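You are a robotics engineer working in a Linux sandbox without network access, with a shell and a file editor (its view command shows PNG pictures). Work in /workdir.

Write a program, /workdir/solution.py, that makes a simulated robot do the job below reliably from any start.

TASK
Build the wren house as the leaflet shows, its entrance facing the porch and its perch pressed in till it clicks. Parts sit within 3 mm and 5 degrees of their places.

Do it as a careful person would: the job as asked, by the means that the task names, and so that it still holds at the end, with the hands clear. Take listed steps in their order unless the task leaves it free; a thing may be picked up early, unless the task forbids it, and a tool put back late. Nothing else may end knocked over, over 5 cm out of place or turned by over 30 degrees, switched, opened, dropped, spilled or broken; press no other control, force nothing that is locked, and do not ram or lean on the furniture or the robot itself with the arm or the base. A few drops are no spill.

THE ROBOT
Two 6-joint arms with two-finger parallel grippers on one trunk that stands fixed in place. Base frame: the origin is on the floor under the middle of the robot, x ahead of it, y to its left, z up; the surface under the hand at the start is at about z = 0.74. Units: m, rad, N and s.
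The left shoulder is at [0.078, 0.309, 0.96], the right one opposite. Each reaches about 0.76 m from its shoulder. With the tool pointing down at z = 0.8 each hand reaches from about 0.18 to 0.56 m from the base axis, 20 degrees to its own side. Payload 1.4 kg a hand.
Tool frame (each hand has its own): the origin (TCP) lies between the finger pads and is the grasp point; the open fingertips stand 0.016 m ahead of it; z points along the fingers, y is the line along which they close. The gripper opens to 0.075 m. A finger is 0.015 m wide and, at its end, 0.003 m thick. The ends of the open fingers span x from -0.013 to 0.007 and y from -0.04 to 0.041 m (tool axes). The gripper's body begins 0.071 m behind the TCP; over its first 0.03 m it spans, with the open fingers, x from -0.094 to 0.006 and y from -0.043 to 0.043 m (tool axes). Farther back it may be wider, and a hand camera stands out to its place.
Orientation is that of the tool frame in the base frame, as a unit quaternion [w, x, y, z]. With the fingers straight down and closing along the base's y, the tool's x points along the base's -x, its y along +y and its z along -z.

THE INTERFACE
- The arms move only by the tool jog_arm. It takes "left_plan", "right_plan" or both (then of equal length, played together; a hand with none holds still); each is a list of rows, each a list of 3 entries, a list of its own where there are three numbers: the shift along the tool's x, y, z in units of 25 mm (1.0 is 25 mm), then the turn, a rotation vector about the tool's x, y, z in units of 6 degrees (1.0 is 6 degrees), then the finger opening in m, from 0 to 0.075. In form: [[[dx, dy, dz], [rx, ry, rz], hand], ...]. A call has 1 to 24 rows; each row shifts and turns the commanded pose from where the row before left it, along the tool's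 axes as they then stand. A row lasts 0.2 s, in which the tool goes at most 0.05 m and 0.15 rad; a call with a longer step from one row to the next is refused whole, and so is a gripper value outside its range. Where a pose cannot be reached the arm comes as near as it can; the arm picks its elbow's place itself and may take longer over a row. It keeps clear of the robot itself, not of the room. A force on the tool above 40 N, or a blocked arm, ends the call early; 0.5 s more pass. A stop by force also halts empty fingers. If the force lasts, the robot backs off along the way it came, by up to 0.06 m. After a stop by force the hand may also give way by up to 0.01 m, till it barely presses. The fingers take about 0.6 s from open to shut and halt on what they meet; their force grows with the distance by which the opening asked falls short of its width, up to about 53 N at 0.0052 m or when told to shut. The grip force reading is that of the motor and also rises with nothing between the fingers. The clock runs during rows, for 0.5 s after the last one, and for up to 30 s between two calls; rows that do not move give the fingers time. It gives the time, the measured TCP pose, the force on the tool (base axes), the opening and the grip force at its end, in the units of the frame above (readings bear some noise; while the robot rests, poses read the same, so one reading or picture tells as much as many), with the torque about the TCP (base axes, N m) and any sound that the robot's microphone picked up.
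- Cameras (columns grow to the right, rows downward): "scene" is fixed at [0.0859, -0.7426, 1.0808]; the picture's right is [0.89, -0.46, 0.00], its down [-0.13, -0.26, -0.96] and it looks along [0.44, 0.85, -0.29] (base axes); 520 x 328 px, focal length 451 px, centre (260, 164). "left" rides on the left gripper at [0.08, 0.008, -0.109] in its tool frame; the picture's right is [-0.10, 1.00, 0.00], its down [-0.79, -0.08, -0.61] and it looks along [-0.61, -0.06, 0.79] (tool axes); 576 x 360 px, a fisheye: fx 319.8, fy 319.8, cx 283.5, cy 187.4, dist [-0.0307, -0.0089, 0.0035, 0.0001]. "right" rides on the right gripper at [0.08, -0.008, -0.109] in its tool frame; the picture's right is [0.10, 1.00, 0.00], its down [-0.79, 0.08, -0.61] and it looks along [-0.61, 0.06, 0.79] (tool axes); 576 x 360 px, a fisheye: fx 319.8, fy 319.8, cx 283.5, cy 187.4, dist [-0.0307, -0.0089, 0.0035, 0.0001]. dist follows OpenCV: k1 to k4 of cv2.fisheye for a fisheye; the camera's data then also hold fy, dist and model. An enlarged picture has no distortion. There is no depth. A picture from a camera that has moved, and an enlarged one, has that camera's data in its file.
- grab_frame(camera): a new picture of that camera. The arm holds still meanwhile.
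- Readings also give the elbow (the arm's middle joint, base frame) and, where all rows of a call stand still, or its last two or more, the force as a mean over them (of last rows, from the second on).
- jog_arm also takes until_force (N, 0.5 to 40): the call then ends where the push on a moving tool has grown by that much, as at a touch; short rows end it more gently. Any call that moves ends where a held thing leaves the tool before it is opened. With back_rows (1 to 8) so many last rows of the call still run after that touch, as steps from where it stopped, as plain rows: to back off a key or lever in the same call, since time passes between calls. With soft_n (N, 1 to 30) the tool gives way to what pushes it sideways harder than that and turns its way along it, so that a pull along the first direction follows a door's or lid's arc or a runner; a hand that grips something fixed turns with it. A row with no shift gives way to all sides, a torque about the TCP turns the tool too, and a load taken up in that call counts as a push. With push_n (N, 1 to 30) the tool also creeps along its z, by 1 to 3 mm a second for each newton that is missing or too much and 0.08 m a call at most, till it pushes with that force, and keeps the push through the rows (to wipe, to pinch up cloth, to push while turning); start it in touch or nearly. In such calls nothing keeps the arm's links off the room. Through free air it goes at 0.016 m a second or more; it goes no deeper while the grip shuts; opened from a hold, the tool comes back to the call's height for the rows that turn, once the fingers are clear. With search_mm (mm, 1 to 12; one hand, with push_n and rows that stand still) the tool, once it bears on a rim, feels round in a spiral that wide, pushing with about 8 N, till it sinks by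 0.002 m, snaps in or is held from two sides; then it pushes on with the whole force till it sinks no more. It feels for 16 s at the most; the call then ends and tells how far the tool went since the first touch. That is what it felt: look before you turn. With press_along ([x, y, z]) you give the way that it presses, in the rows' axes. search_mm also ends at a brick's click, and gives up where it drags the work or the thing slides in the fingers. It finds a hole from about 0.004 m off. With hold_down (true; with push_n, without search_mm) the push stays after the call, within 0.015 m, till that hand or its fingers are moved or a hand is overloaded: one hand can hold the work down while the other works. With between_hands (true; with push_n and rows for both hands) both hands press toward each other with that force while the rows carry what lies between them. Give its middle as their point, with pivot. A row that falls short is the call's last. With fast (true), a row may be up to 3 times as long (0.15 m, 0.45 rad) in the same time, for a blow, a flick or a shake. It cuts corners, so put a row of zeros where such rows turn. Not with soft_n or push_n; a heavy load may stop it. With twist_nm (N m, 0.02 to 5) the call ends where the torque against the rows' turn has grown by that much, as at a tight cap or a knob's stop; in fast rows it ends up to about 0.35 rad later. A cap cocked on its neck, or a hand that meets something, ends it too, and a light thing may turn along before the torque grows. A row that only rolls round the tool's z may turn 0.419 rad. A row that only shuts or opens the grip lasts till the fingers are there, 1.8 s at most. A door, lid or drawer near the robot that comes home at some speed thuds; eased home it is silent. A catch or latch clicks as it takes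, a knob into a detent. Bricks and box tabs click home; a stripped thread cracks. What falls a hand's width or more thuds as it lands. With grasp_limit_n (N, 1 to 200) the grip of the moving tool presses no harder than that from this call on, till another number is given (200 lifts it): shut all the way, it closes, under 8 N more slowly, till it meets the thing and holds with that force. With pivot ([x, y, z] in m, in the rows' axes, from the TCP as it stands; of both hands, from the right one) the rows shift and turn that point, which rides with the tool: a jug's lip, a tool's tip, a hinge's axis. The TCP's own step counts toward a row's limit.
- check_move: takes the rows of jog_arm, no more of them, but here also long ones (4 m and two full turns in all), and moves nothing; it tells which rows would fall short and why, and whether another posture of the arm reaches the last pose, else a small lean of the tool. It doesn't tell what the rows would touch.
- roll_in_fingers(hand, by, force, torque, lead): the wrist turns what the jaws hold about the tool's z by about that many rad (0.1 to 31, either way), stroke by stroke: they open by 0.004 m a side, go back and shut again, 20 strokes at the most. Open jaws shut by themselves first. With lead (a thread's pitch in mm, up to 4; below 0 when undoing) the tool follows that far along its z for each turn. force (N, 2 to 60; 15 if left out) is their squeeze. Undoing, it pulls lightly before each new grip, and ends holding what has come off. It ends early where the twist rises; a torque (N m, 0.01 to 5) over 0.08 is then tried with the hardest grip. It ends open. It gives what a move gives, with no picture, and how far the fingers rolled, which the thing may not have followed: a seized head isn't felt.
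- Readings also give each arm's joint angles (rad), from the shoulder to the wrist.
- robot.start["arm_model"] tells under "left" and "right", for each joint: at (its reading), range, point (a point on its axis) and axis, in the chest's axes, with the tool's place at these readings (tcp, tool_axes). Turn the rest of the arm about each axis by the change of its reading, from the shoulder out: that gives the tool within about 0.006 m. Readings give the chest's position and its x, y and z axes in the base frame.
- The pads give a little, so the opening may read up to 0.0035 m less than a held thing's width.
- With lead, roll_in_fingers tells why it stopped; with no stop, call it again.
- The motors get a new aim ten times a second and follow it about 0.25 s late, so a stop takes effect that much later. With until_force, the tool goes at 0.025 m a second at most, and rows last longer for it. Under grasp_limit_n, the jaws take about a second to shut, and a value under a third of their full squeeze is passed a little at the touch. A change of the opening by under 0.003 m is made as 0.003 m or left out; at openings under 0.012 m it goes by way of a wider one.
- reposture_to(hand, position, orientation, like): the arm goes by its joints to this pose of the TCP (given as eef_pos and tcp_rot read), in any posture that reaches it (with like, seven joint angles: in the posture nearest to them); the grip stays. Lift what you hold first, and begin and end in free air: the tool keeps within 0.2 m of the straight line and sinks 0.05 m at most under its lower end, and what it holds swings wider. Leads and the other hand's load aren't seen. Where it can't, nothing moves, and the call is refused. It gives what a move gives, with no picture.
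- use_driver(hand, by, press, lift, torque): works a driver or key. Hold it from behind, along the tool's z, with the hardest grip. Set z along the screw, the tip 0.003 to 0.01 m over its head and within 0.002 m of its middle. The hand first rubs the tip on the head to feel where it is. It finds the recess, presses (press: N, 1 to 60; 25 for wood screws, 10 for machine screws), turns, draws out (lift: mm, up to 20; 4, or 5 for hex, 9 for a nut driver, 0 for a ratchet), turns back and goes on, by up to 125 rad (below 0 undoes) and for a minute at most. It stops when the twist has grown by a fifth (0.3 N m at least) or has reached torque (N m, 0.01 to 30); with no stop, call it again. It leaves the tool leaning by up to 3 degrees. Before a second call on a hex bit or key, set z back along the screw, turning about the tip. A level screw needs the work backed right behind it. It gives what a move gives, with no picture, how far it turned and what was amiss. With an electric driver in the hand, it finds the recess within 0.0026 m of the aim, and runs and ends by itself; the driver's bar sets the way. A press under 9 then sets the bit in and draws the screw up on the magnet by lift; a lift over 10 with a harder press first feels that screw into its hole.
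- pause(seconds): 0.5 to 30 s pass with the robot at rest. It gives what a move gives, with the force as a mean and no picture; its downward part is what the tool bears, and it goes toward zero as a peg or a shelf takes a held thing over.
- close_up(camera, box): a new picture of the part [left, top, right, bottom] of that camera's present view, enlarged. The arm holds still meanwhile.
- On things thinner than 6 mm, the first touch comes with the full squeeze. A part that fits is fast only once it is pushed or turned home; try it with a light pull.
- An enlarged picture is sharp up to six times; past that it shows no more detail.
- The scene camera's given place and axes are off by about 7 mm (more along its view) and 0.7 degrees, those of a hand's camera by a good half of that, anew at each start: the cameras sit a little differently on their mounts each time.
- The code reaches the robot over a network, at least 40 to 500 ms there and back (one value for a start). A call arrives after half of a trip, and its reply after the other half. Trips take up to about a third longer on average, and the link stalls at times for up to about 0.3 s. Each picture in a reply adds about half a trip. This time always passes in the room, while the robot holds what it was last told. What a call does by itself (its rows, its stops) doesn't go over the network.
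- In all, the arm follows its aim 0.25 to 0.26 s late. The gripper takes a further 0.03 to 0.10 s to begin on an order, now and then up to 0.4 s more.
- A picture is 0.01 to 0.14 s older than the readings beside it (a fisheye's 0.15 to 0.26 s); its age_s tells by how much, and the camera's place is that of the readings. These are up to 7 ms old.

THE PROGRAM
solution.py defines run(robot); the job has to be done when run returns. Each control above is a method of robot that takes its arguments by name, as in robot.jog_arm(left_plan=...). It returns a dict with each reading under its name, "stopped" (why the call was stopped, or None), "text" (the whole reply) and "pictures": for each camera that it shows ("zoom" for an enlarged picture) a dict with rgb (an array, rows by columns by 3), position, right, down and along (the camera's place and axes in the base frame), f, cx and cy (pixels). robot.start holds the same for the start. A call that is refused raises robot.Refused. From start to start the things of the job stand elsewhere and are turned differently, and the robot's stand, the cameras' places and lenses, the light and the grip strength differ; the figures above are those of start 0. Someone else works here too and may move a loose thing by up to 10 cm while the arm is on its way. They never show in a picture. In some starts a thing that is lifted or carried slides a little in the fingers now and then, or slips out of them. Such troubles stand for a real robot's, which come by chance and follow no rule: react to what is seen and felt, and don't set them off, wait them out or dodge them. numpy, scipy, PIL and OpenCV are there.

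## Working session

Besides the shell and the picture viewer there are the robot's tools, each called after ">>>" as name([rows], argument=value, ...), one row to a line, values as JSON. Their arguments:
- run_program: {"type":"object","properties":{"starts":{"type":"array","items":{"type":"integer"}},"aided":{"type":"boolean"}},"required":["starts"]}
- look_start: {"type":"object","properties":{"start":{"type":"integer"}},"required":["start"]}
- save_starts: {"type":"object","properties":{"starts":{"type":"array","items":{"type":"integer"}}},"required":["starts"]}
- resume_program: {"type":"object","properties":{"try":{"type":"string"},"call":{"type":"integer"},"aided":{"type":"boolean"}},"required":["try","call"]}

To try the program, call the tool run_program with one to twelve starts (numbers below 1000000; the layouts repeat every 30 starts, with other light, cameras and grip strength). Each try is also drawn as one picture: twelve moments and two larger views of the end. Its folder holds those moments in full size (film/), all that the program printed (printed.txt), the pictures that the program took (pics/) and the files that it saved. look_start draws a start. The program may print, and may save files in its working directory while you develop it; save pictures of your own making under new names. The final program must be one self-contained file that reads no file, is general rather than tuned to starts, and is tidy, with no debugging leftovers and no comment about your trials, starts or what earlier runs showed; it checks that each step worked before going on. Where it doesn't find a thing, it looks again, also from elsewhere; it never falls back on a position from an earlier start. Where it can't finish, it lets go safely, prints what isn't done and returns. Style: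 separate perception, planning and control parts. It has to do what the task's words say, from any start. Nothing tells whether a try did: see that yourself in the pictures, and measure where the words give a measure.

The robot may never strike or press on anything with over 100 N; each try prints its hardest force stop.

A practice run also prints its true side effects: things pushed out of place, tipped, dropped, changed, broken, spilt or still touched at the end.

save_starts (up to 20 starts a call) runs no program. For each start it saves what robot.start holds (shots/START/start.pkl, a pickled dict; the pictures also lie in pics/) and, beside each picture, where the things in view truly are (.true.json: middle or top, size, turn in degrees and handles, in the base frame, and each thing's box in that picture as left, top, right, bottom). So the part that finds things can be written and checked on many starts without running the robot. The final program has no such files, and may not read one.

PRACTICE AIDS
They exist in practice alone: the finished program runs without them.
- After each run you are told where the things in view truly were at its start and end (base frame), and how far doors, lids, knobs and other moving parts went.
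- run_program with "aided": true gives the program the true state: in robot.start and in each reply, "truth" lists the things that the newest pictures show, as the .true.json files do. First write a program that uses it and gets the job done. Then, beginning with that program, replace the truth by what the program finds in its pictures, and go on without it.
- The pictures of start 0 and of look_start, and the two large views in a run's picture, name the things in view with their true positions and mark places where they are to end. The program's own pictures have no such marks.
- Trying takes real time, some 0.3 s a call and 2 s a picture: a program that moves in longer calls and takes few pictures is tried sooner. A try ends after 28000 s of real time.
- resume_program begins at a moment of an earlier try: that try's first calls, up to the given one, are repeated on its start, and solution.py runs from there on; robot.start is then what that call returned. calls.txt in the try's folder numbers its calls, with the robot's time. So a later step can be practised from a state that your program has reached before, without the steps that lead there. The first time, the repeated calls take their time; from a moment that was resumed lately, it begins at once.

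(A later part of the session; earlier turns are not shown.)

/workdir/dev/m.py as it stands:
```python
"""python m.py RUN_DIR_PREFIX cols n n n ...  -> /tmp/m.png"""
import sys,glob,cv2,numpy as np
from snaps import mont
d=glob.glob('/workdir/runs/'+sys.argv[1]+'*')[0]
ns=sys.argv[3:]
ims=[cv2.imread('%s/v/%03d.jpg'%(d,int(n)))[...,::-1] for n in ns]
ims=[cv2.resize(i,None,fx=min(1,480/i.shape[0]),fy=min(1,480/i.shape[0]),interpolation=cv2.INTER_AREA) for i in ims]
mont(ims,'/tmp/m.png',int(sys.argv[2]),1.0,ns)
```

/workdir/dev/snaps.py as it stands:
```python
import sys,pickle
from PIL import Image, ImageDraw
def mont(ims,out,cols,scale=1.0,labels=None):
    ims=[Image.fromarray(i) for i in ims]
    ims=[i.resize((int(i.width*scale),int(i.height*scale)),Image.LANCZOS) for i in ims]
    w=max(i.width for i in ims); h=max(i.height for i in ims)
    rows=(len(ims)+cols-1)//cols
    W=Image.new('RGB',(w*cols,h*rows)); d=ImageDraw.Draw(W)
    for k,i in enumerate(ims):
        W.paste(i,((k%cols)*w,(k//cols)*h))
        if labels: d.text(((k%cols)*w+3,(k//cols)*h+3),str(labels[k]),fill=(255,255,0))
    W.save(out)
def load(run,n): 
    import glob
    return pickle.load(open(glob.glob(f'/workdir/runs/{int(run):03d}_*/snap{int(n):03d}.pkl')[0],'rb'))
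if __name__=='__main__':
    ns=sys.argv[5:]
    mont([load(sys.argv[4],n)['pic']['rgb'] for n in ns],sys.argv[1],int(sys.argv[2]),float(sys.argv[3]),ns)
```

```bash
cd /workdir; grep -v "^       [lr] p" runs/040_start15/log.txt | awk '/=> DROP roof/{p=1} p' | grep -v WITHDRAW | cut -c1-130 | head -75; echo; grep -v "^       [lr] p" runs/040_start16/log.txt | awk '/=> DROP roof/{p=1} p' | grep -v WITHDRAW | cut -c1-130 | head -30
```

```text
   => DROP roof panel [345.   69.5 889.3]
!! the roof panel slipped out of the fingers
 328.4 #188 FIND roof panel
         v057r sight floor ok 0.77/371 [ 0.5 -0.9  1.2 -0.1 -0.1 -0.1] s6
         v057r sight rack ok 0.86/57 [ 0.1 -0.7 -0.1 -0.1 -0.   0.1] s1
         v057r search roof panel ok 1.00/105 [   0.9   14.6   20.8 -159.3   -2.7  -82.5] s-1
         v058r sight roof panel ok 0.97/159 [-0.  -0.1  0.2  0.2  0.7  0.1] s1
 328.4 #190 FETCH roof panel
 328.4 #190 TAKE roof panel grip[  7.8  71.6   4.   84.9 -35.2 -35.2]
         v059r sight roof panel ok 0.81/93 [-0.4  0.5 -0.1  0.2 -0.1  0. ] s1
         v060r sight roof panel ok 0.81/79 [ 0.1 -0.2 -0.1  0.1 -0.1  0. ] s0
 347.7 #198 DELIVER roof panel
 347.7 #198 REGRIP roof panel
         v061r sight roof panel ok 0.87/59 [-0.4 -0.2 -0.2 -0.  -0.2 -0.3] s0
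 347.7 #199 HAND_OVER roof panel  grip[   0.6   -0.    27.3 -175.7    0.    39. ]
 359.6 #201 TAKE roof panel grip[   0.6   -0.    27.3 -175.7    0.    39. ]
         v062l sight roof panel ok 0.69/152 [-0.2 -1.9  0.  -0.2  0.1  0.3] s1
         v063l sight roof panel ok 0.71/169 [-0.1 -0.3 -0.2  0.   0.1  0.2] s2
!! the fingers missed the roof panel
 372.2 #210 DELIVER roof panel
         v064r sight floor ok 0.87/306 [ 0.6  0.1  1.2 -0.1  0.1 -0.2] s3
         v064r sight roof panel FAIL 0.62/68  
 379.5 #213 WATCH left roof panel
         v065l sight floor ok 0.83/318 [ 2.7 -1.7  0.8 -0.2 -0.2  0.2] s9
         v065l sight roof panel ok 0.74/184 [-0.8  2.   0.2  0.2 -0.2 -0.3] s4
         v066r sight floor ok 0.88/303 [ 0.1  0.1  0.3 -0.   0.  -0. ] s1
         v066r sight roof panel ok 0.49/57 [-0.  -0.5  0.  -0.  -0.1 -0.1] s2
 389.0 #218 INSERT  
         v067l sight floor ok 0.82/300 [ 0.1  0.  -0.   0.   0.   0. ] s2
         v067l sight roof panel ok 0.74/185 [ 0.2 -0.2 -0.2  0.  -0.1  0.1] s1
         v068r sight floor ok 0.90/378 [ 0.6 -0.4  0.3 -0.  -0.1 -0.1] s3
         v068r sight roof panel ok 0.48/56 [ 0.  -0.2  0.  -0.  -0.   0. ] s1
   => depth 9.1 of 12 offsets [1.2 0.4 2.8 0.7 0.4 2.9]
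         v069l sight floor ok 0.81/289 [-0.1 -0.3 -0.  -0.   0.  -0.2] s0
         v069l sight roof panel ok 0.73/182 [-0.   0.2  0.2  0.1 -0.   0. ] s1
         v070r sight floor ok 0.91/381 [ 0.   0.9  0.2  0.  -0.1  0.1] s3
         v070r sight roof panel FAIL 0.61/68  
   => depth 9.4 of 12 offsets [1.6 1.1 2.6 1.4 1.1 2.5]
         v071l sight floor ok 0.81/293 [ 0.2 -0.2 -0.  -0.   0.   0. ] s0
         v071l sight roof panel ok 0.74/184 [-0.2 -0.2  0.   0.  -0.1 -0.1] s0
         v072r sight floor ok 0.88/376 [-0.1  0.3  0.1  0.  -0.1  0. ] s1
         v072r sight roof panel FAIL 0.62/69  
   => depth 9.1 of 12 offsets [ 0.1 -1.7  2.9 -0.2 -1.7  2.6]
         v073l sight floor ok 0.83/296 [-0.3 -0.1 -0.1 -0.   0.   0. ] s0
         v073l sight roof panel ok 0.73/183 [-0.2  0.1 -0.3 -0.  -0.1 -0.1] s0
         v074r sight floor ok 0.89/369 [ 0.3 -0.1  0.2 -0.  -0.1 -0. ] s1
         v074r sight roof panel FAIL 0.64/71  
   => depth 2.3 of 12 offsets [3.9 1.5 9.7 3.1 1.5 9. ]
         v075l sight floor ok 0.80/281 [-1.7 -0.1  0.3 -0.1 -0.  -0.6] s4
         v075l sight roof panel ok 0.73/182 [0.1 0.1 0.1 0.  0.  0.1] s0
         v076r sight floor ok 0.87/383 [-0.2 -0.6 -0.3 -0.1 -0.1 -0. ] s2
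         v076r sight roof panel ok 0.49/57 [ 0.1 -0.1  0.2 -0.1  0.   0.1] s1
   => depth 9.6 of 12 offsets [ 0.4  0.6  2.4 -0.1  0.6  2.2]
 419.5 #246 RELEASE roof panel
 422.8 #248 CHECK roof panel  
         v077l sight floor ok 0.81/288 [-4.6 -1.2 -0.2  0.1  0.  -3.3] s10
         v077l sight roof panel ok 0.73/188 [ 2.5  5.2  0.8 -1.3  3.9 -3. ] s13
         v078r sight floor ok 0.79/309 [ 0.1  0.6  0.4  0.1 -0.1  0.3] s3
         v078r sight roof panel ok 0.47/70 [0.2 0.  0.7 0.  0.2 0. ] s2
!! the roof panel sits 3.9 mm and 4.1 degrees off its place
 424.9 #251 FETCH roof panel
 424.9 #251 TAKE roof panel grip[  -9.    -6.3   26.8 -107.3  107.3   33.8]
         v079l sight roof panel ok 0.67/139 [-0.7  0.  -0.5 -0.2  0.3  0.2] s3
         v080l sight roof panel ok 0.55/140 [ 0.2  0.1  0.2 -0.1  0.2 -0. ] s2
!! the fingers missed the roof panel
 445.6 #263 FIND roof panel
         v081l sight floor ok 0.78/179 [ 0.8  1.6 -1.   0.2 -0.1  0.2] s9
         v081l sight tray ok 0.92/107 [ 0.6 -0.2  1.5 -0.1 -0.2 -0. ] s3
         v081l search roof panel FAIL 1.00/31  
         v082l sight floor ok 0.89/416 [ 0.5  0.7 -0.7  0.1 -0.1  0.1] s2
         v082l search roof panel FAIL 0.70/112  
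         v083l sight floor ok 0.85/416 [-1.2  0.3 -0.4  0.1  0.1  0. ] s3
         v083l sight rack ok 1.00/35 [ 0.   2.   0.8  0.3  0.1 -0.2] s13
         v083l sight tray ok 0.91/165 [ 0.4  0.5  0.7  0.  -0.1 -0. ] s2
         v083l search roof panel FAIL 0.83/83  

   => DROP roof panel [427.   38.3 875.1]
!! the roof panel slipped out of the fingers
 312.9 #175 FIND roof panel
         v050r sight floor ok 0.79/417 [ 2.1  1.3  1.5  0.1 -0.2  0.1] s6
         v050r sight rack ok 0.91/41 [ 0.1 -0.3 -0.1 -0.  -0.   0. ] s0
         v050r search roof panel ok 0.98/120 [ -6.2  20.9  32.6 -34.2 150.6  56.5] s-1
         v051r sight roof panel ok 0.79/114 [-0.2 -0.2  0.4  0.1  0.3  0. ] s2
 312.9 #177 FETCH roof panel
 312.9 #177 TAKE roof panel grip[-28.8  72.7   4.   89.   15.7  15.7]
         v052r sight roof panel FAIL 0.31/44  
!! the roof panel is not seen where it should be
 327.7 #181 FIND roof panel
         v053r sight floor ok 0.70/391 [ 4.   1.9  3.4  0.2 -0.7  0.1] s15
         v053r sight rack ok 0.94/49 [-0.3  0.   0.5 -0.   0.1 -0. ] s1
         v053r search roof panel ok 0.96/119 [ 1.8 -3.1 33.2 34.  -4.3 -2.8] s-1
         v054r sight roof panel ok 0.94/147 [-0.2  0.3 -0.3 -0.1  0.   0. ] s1
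 327.7 #183 FETCH roof panel
 327.7 #183 TAKE roof panel grip[  -9.    -2.3   27.2 -121.   121.    12.7]
         v055r sight roof panel ok 0.84/185 [-2.7 -3.8 -0.1 -0.3  0.1  0.1] s18
         v056r sight roof panel ok 0.83/188 [ 0.5 -0.1  0.2  0.  -0.  -0.1] s2
 351.2 #194 DELIVER roof panel
         v057r sight floor ok 0.93/153 [ 2.4  1.3  1.8  0.1 -0.3  0.1] s3
         v057r sight roof panel ok 0.83/159 [ 0.1  0.5 -0.5  0.1  0.1 -0.5] s1
 358.6 #197 WATCH left roof panel
         v058l sight floor ok 0.94/453 [ 1.7  0.1 -0.1 -0.  -0.1  0.2] s6
         v058l sight roof panel ok 0.92/146 [ 0.2 -0.5  0.4 -0.5  0.1  0.2] s2
         v059r sight floor ok 0.93/152 [ 0.1 -0.1  0.1 -0.   0.  -0. ] s1
         v059r sight roof panel ok 0.85/160 [-0.   0.4 -0.2  0.4 -0.  -0.1] s1
 366.3 #202 INSERT  
         v060l sight floor ok 0.94/426 [-0.1  0.  -0.1 -0.   0.  -0. ] s2
```

```bash
cd /workdir; grep -v "^       [lr] p" runs/040_start16/log.txt | awk '/#202 INSERT/{p=1} p' | grep -v WITHDRAW | cut -c1-130 | head -75; cd dev; python m.py 040_start15 4 57 58 59 61 62 63 65 77
```

```text
 366.3 #202 INSERT  
         v060l sight floor ok 0.94/426 [-0.1  0.  -0.1 -0.   0.  -0. ] s2
         v060l sight roof panel ok 0.90/149 [ 0.2  0.6 -0.1 -0.4 -0.   0.1] s2
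         v061r sight floor ok 0.90/131 [ 0.1  0.2  0.1  0.  -0.   0. ] s1
         v061r sight roof panel ok 0.82/157 [-0.  -0.1 -0.   0.3 -0.  -0. ] s2
   => depth 3.2 of 12 offsets [ 5.4 -0.8  8.8  5.3 -0.8  8.6]
         v062l sight floor ok 0.88/422 [ 5.9 -0.1 -0.   0.  -0.  -0. ] s4
         v062l sight roof panel ok 0.93/143 [-0.3  0.6  0.1  0.1  0.   0.1] s1
         v063r sight floor ok 0.87/160 [ 0.3 -1.3  0.3 -0.1 -0.  -0.1] s5
         v063r sight roof panel ok 0.87/163 [-0.   0.3  0.1  0.2 -0.  -0.1] s2
   => depth 12.1 of 12 offsets [ 0.7  0.  -0.1  1.1  0.  -0.1]
 383.2 #216 RELEASE roof panel
 386.1 #218 CHECK roof panel  
         v064l sight floor ok 0.92/414 [ 0.2  0.1  0.   0.   0.  -0.1] s4
         v064l sight roof panel ok 0.80/176 [-0.4 -0.6 -0.5 -0.3 -0.   0. ] s0
         v065r sight floor ok 0.91/166 [ 0.1 -0.8  0.2 -0.   0.  -0.2] s2
         v065r sight roof panel ok 0.83/174 [ 0.2  0.7  0.7  0.4 -0.  -0.2] s2
   => placed roof panel [-0.5 -0.   0.5  0.1 -0.1 -0. ]
 386.1 #220 FETCH roof panel
 386.1 #220 NUDGE roof panel
!! the roof panel can be neither taken nor pushed
 386.1 #220 FIND roof panel
         v066r sight floor ok 0.86/332 [-0.4  0.   0.1  0.1  0.  -0.1] s5
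         v066r sight rack ok 0.81/25 [-0.1  0.1  0.1  0.   0.  -0. ] s0
         v066r search roof panel FAIL 0.68/70  
         v067r sight floor ok 0.81/328 [ 0.4 -0.5  0.  -0.  -0.   0. ] s1
         v067r sight tray ok 1.00/26 [-1.1 -1.2 -0.4 -0.1  0.1  0.1] s4
         v067r search roof panel ok 0.76/45 [-126.6   11.5   44.6  124.1    0.1 -130. ] s-1
         v068r sight roof panel ok 0.79/48 [ 1.3  0.1 -0.9  0.2 -0.   0.3] s0
 400.1 #226 FETCH roof panel
 400.1 #226 TAKE roof panel grip[   2.3   -0.    26.8 -171.7    0.    54.1]
!! the roof panel is not seen where it should be
 412.2 #231 FIND roof panel
         v070l sight floor ok 0.92/295 [-0.2  0.1 -0.1  0.   0.1  0.1] s1
         v070l sight rack ok 0.80/67 [ 0.4  0.3 -0.2  0.  -0.1 -0. ] s1
         v071l sight floor ok 0.94/633 [-0.4 -0.2 -0.5  0.  -0.  -0. ] s3
         v071l sight rack FAIL 1.00/32  
         v071l sight tray ok 0.88/127 [ 0.3 -0.8  0.7 -0.  -0.1 -0.1] s3
         v072l sight floor ok 0.88/564 [-0.3 -0.3 -0.  -0.   0.  -0. ] s2
         v072l sight tray ok 0.88/45 [ 0.1 -0.3  0.2 -0.   0.  -0. ] s1
         v073l sight floor ok 0.85/477 [-0.2  0.7 -0.4  0.1  0.1  0.1] s2
         v073l sight rack ok 0.91/32 [-0.2  0.7  0.6  0.1  0.1 -0.1] s7
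         v073l sight tray ok 0.88/146 [ 0.4 -0.4  0.8 -0.  -0.1 -0.1] s4
         v073l search roof panel FAIL 0.62/56  
         v074l sight floor ok 0.52/254 [-0.2 -0.5  0.2 -0.1 -0.  -0. ] s2
         v074l sight tray ok 1.00/67 [ 0.   0.1  0.1 -0.  -0.   0. ] s0
         v074l search roof panel ok 1.00/106 [  34.4   11.2 -127.2 -132.1    0.4  122. ] s-1
         v075l sight roof panel ok 0.96/128 [ 0.   0.2 -0.4  0.1  0.2  0.2] s1
 437.6 #242 FETCH roof panel
 437.6 #242 NUDGE roof panel
!! the roof panel can be neither taken nor pushed
 437.6 #242 FIND roof panel
         v076l sight floor ok 0.88/255 [-0.2  0.   0.1  0.  -0.  -0.1] s3
         v076l sight tray ok 1.00/67 [ 0.3 -0.2  0.  -0.  -0.  -0. ] s1
         v076l search roof panel ok 1.00/107 [ 0.2 -0.1 -0.2 -0.3 -0.2 -0.1] s-1
         v077l sight roof panel ok 0.95/127 [-0.3  0.   0.5  0.3  0.1  0.1] s3
 437.6 #244 FETCH roof panel
 437.6 #244 NUDGE roof panel
!! the roof panel can be neither taken nor pushed
 437.6 #244 FIND roof panel
         v078l sight floor ok 0.88/255 [-0.  -0.   0.1  0.  -0.  -0. ] s1
         v078l sight tray ok 1.00/67 [ 0.1 -0.   0.1 -0.  -0.   0. ] s1
         v078l search roof panel ok 1.00/107 [ 0.1 -0.2 -0.4 -0.4 -0.1 -0.1] s-1
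         v079l sight roof panel ok 0.95/127 [-0.2  0.1  0.5  0.3  0.1  0.1] s2
 437.6 #246 FETCH roof panel
 437.6 #246 NUDGE roof panel
!! the roof panel can be neither taken nor pushed
 437.6 #246 FIND roof panel
         v080l sight floor ok 0.87/253 [ 0.  -0.   0.1  0.  -0.  -0. ] s1
         v080l sight tray ok 1.00/67 [ 0. -0.  0. -0. -0.  0.] s0
         v080l search roof panel ok 1.00/108 [  0.2  -0.1  -0.3  -0.1   0.3 179.9] s-1
         v081l sight roof panel ok 0.96/128 [ 0.2 -0.   0.3 -0.1 -0.1  0.1] s2
 437.6 #248 FETCH roof panel
 437.6 #248 NUDGE roof panel
!! the roof panel can be neither taken nor pushed
```

View /tmp/m.png

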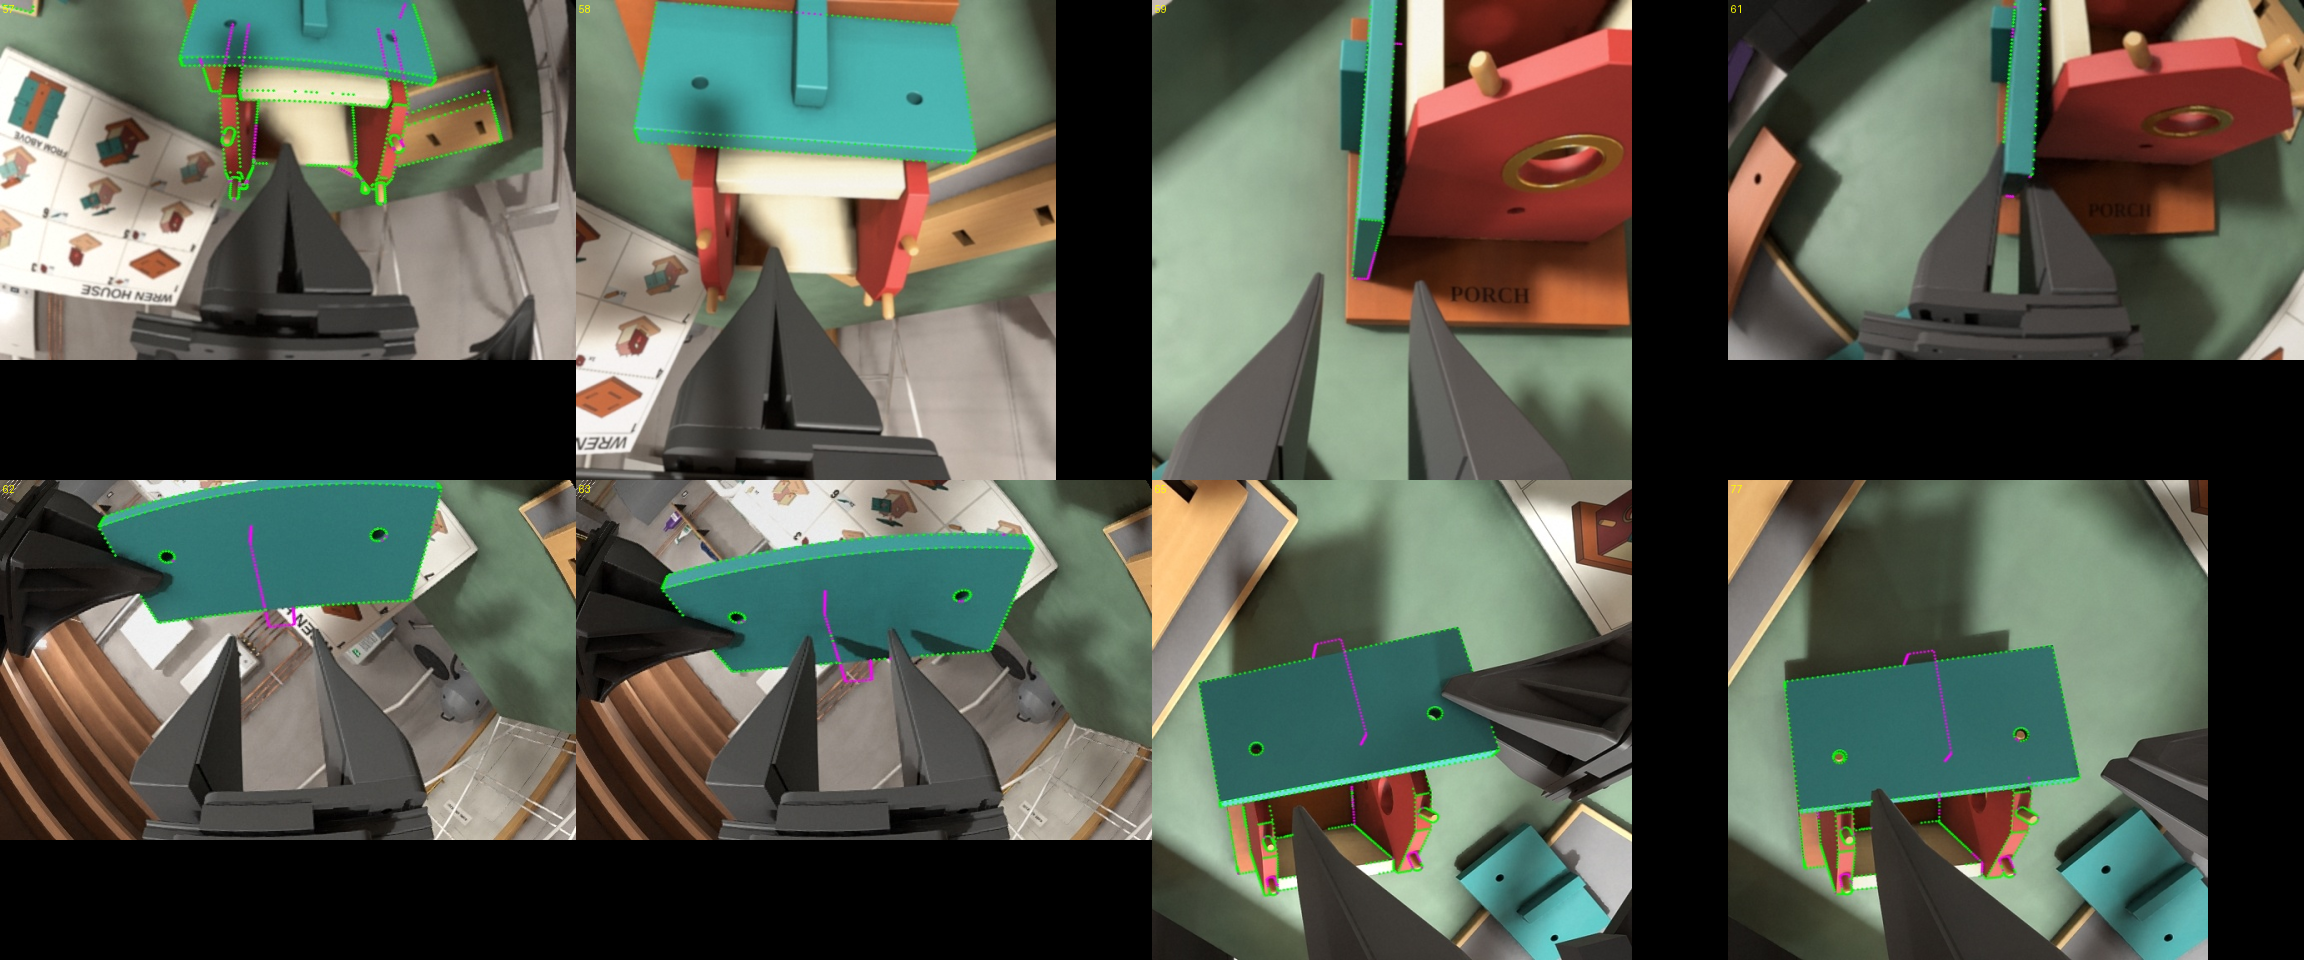

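```bash
cd /workdir; grep -v "^       [lr] p" runs/040_start17/log.txt | awk '/=> DROP/{p=1} p' | grep "search\|!!" | cut -c1-130 | head -24; grep -v "^       [lr] p" runs/040_start13/log.txt | grep -B6 -A3 "roof panel is not seen" | grep -v WITHDRAW| cut -c1-130 | head -50; cd dev; python m.py 040_start16 4 50 51 52 53 54 66 74 75; cp /tmp/m.png /tmp/m16.png; ls ../runs/040_start17/v | head -60 | tr '\n' ' '
```

```text
!! the plain gable slipped out of the fingers
         v014l search plain gable FAIL 0.90/163  
         v018l search plain gable FAIL 0.69/81  
         v021l search plain gable FAIL 0.70/97  
         v022l search plain gable FAIL 0.44/40  
         v026l search plain gable FAIL 0.63/129  
!! the plain gable is not to be found
         v035l search plain gable FAIL 0.68/67  
!! the plain gable is not to be found
         v049l search plain gable FAIL 0.94/73  
         v051l search plain gable FAIL 0.66/65  
         v052l search plain gable FAIL 0.82/133  
         v053l search plain gable FAIL 0.37/47  
         v056l search plain gable FAIL 0.66/144  
         v058l search plain gable FAIL 0.63/50  
!! the plain gable is not to be found
         v059l search plain gable FAIL 0.66/53  
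         v062l search plain gable FAIL 0.77/89  
         v063l search plain gable FAIL 0.92/178  
         v064l search plain gable FAIL 0.80/90  
         v067l search plain gable FAIL 0.85/152  
         v069l search plain gable FAIL 0.69/56  
!! the plain gable is not to be found
         v079l search plain gable FAIL 0.92/73  
         v068r sight roof panel ok 0.99/239 [ 0.2  1.2  1.3 -0.  -0.1  0.1] s2
   => placed roof panel [-0.3 -0.4  0.9  0.1  0.2  0.1]
 368.4 #208 FETCH roof panel
 368.4 #208 TAKE roof panel grip[  -9.    -7.8   25.9 -100.8  100.8   41.8]
         v069l sight roof panel ok 0.61/111 [ 0.9 -1.5  1.3 -0.1 -0.2 -0. ] s14
         v070l sight roof panel FAIL 0.63/119  
!! the roof panel is not seen where it should be
 388.1 #217 FIND roof panel
--
         v072l search roof panel ok 0.97/139 [ 0.1 -0.1 -0.   0.2  0.  -0.1] s-1
         v073l sight roof panel ok 0.96/144 [-0.1  0.   0.2  0.1 -0.1  0.2] s3
 393.1 #221 FETCH roof panel
 393.1 #221 TAKE roof panel grip[  -9.    -7.8   25.9 -100.8  100.8   41.8]
         v074l sight roof panel ok 0.62/111 [-0.  -0.6  0.6 -0.1 -0.1  0.1] s3
         v075l sight roof panel FAIL 0.73/140  
!! the roof panel is not seen where it should be
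 405.3 #228 FIND roof panel
--
         v077l search roof panel ok 0.96/144 [ 0.3  0.2 -0.2 -0.   0.1 -0.3] s-1
         v078l sight roof panel ok 0.97/145 [-0.1  0.1  0.2  0.1 -0.1  0.1] s3
 410.0 #232 FETCH roof panel
 410.0 #232 TAKE roof panel grip[  -9.    -7.8   25.9 -100.8  100.8   41.8]
         v079l sight roof panel ok 0.59/105 [ 0.2 -0.3  0.5 -0.1 -0.1  0.1] s2
         v080l sight roof panel FAIL 0.73/138  
!! the roof panel is not seen where it should be
 422.3 #239 FIND roof panel
--
         v083l search roof panel ok 0.95/141 [ 0.2  0.4 -0.4 -0.1  0.1 -0. ] s-1
         v084l sight roof panel ok 0.86/131 [ 0.1  0.7 -0.3  0.  -0.1  0.1] s8
 430.5 #245 FETCH roof panel
 430.5 #245 TAKE roof panel grip[  -9.    -7.8   25.9 -100.8  100.8   41.8]
         v085l sight roof panel ok 0.58/103 [-1.  -0.8  0.2 -0.1 -0.   0.1] s4
         v086l sight roof panel FAIL 0.64/123  
!! the roof panel is not seen where it should be
 442.2 #252 FIND roof panel
--
         v088l search roof panel ok 0.96/146 [ 0.1 -0.9  0.1  0.   0.1 -0.2] s-1
         v089l sight roof panel ok 0.96/149 [-0.2 -0.1  0.1  0.1 -0.1  0.1] s1
 447.0 #256 FETCH roof panel
 447.0 #256 TAKE roof panel grip[  -9.    -7.8   25.9 -100.8  100.8   41.8]
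         v090l sight roof panel ok 0.61/110 [ 0.5 -0.1  0.3 -0.  -0.1  0.1] s1
         v091l sight roof panel FAIL 0.73/138  
!! the roof panel is not seen where it should be
 459.2 #263 FIND roof panel
001.jpg 002.jpg 003.jpg 004.jpg 005.jpg 006.jpg 007.jpg 008.jpg 009.jpg 010.jpg 011.jpg 011_sight_0.pkl 012.jpg 012_sight_7.pkl 013.jpg 013_sight_7.pkl 014.jpg 014_search_7.pkl 014_sight_0.pkl 014_sight_1.pkl 014_sight_2.pkl 015.jpg 015_search_7.pkl 015_sight_0.pkl 015_sight_1.pkl 015_sight_2.pkl 016.jpg 016_search_7.pkl 016_sight_0.pkl 016_sight_1.pkl 016_sight_2.pkl 017.jpg 017_search_7.pkl 017_sight_0.pkl 017_sight_1.pkl 017_sight_2.pkl 018.jpg 018_search_7.pkl 018_sight_0.pkl 018_sight_1.pkl 018_sight_2.pkl 019.jpg 019_search_7.pkl 019_sight_0.pkl 019_sight_1.pkl 019_sight_2.pkl 020.jpg 020_search_7.pkl 020_sight_0.pkl 020_sight_1.pkl 020_sight_2.pkl 021.jpg 021_search_7.pkl 021_sight_0.pkl 021_sight_1.pkl 021_sight_2.pkl 022.jpg 022_search_7.pkl 022_sight_0.pkl 022_sight_1.pkl 
```

View /tmp/m16.png

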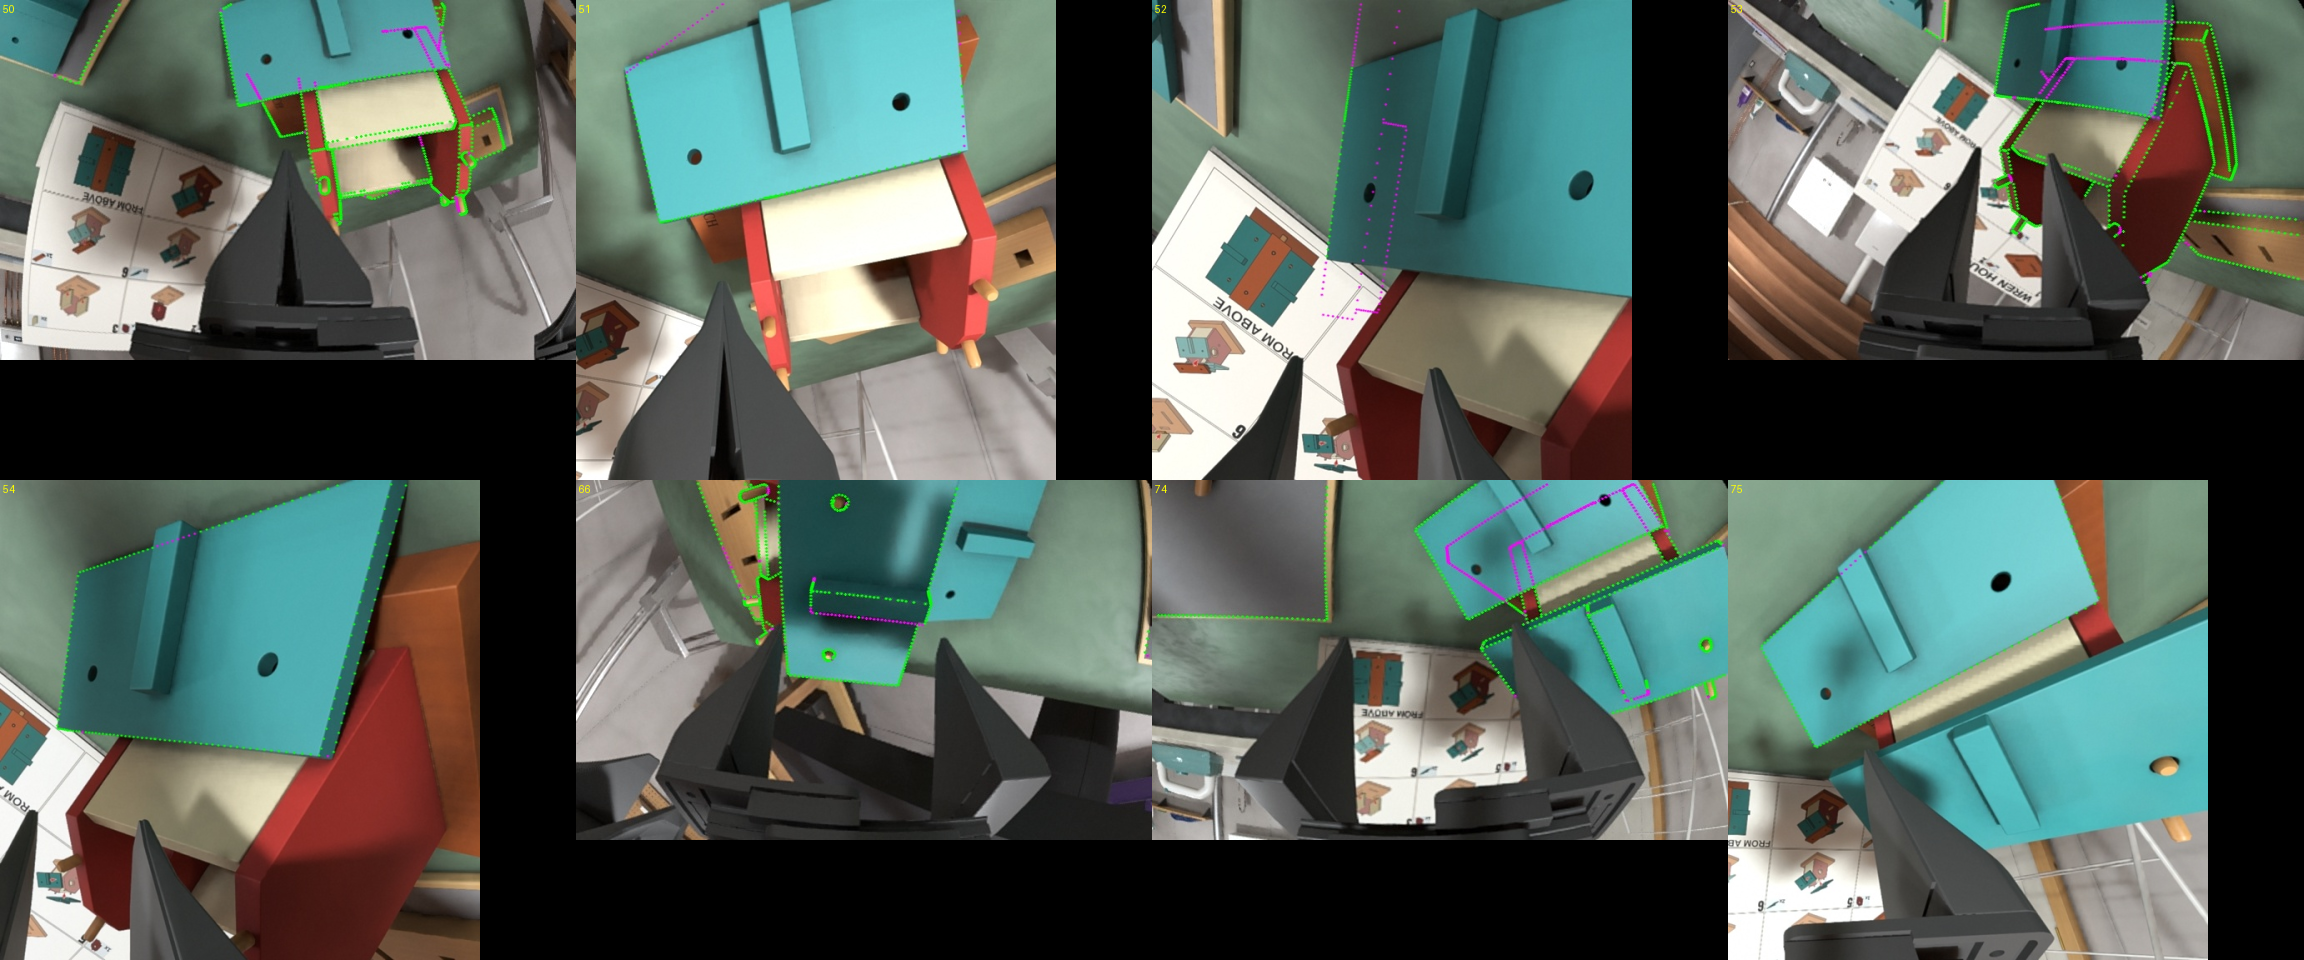

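```bash
cd /workdir/dev; python m.py 040_start17 4 14 18 21 26 49 63 67 79; cp /tmp/m.png /tmp/m17.png; python m.py 040_start13 4 69 70 73 75; cp /tmp/m.png /tmp/m13.png
```

```text
(no output)
```

View /tmp/m17.png

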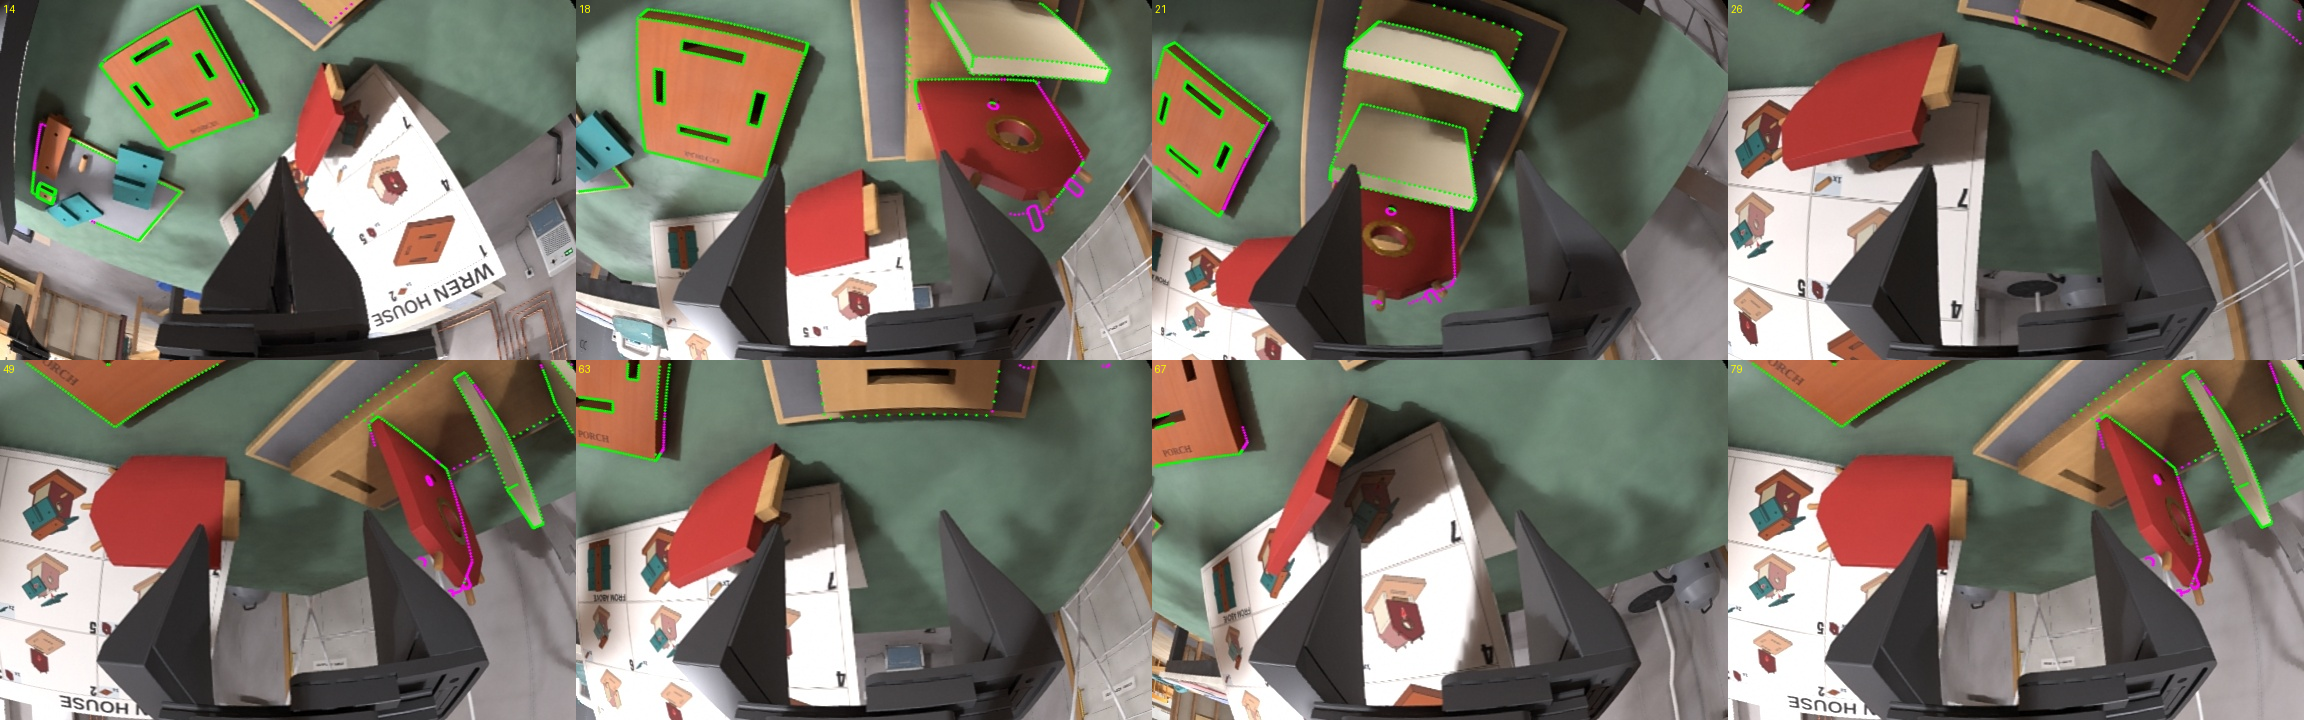

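View /tmp/m13.png

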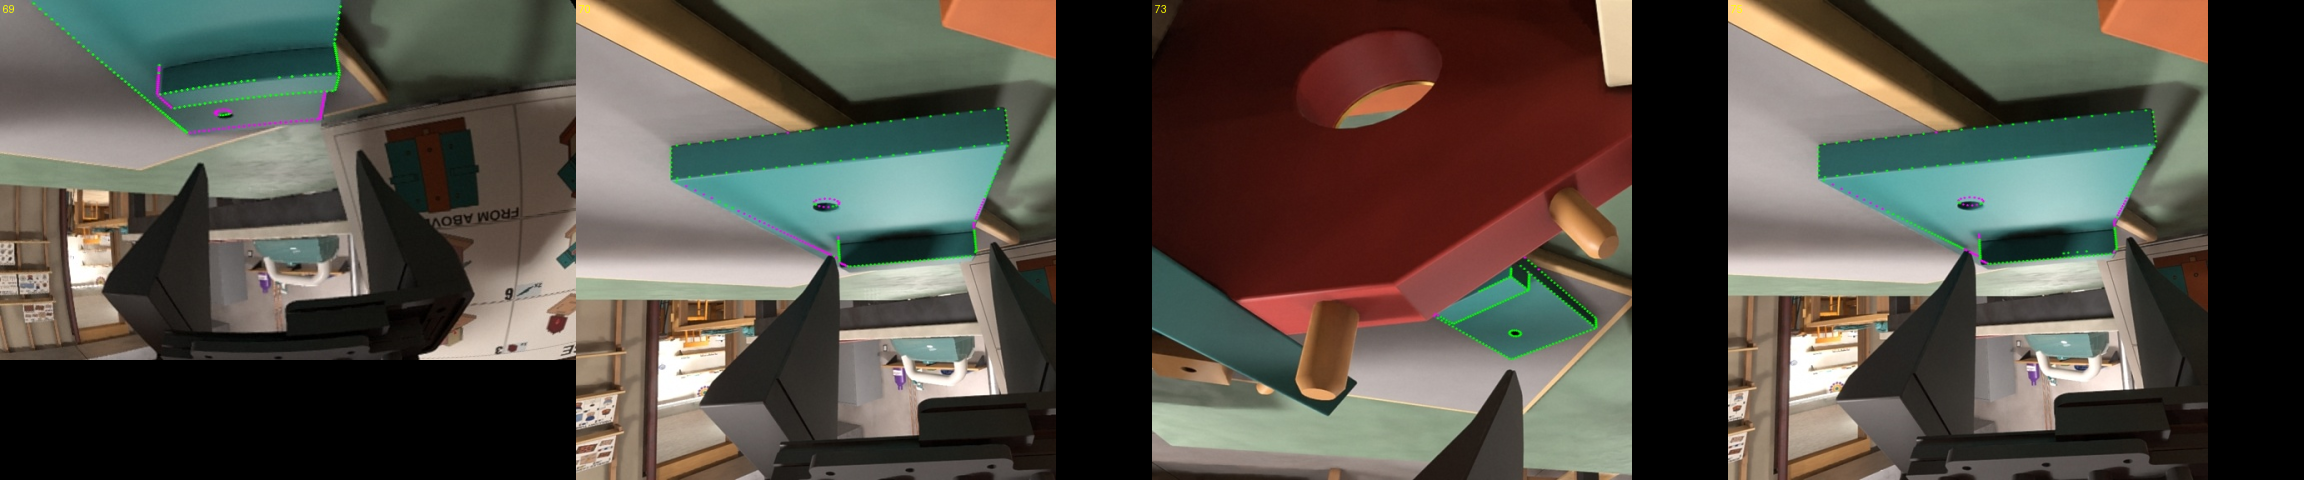

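```bash
cd /workdir; ls; ls dev; wc -l src/*.py; cat dev/DROP
```

```text
dev
mont.py
pics
runs
shots
solution.py
src
start0
DROP
KEEP
__pycache__
allplan.sh
an1.py
an2.py
an3.py
an4.py
an_share.py
calib.py
calib2.py
corpus.py
dbg.py
draw.py
ed.py
exp1.py
exp_drag.py
exp_stir.py
explore.py
fing.py
fing2.py
hooks.py
jumps.py
kerr.py
kerr2.py
kin.py
layouts.pkl
m.py
mkexp.sh
mock.py
mock2.py
parts0.py
plot.py
press.py
resume_part.py
rp.py
s.py
shapes.py
snaps.py
src_022
src_030
src_031
src_035
src_040
study.py
t.py
t1.py
t2.py
t3.py
t_guard.py
t_k.py
t_lag.py
t_p2.py
t_perch.py
t_plan.py
t_share.py
t_stock.py
t_survey.py
t_survey2.py
t_survey3.py
t_x.py
takes.py
vis.py
   114 src/a_geometry.py
   275 src/b_parts.py
     6 src/build.py
   349 src/c_vision.py
   442 src/d_scene.py
   223 src/e_reach.py
   603 src/f_plan.py
   211 src/g_control.py
   484 src/h_job.py
  2707 total
{"plain gable":0.5,"entrance gable":0.5,"wall":0.5,"roof panel":0.5,"ridge beam":0.6,"perch":0.6}
```

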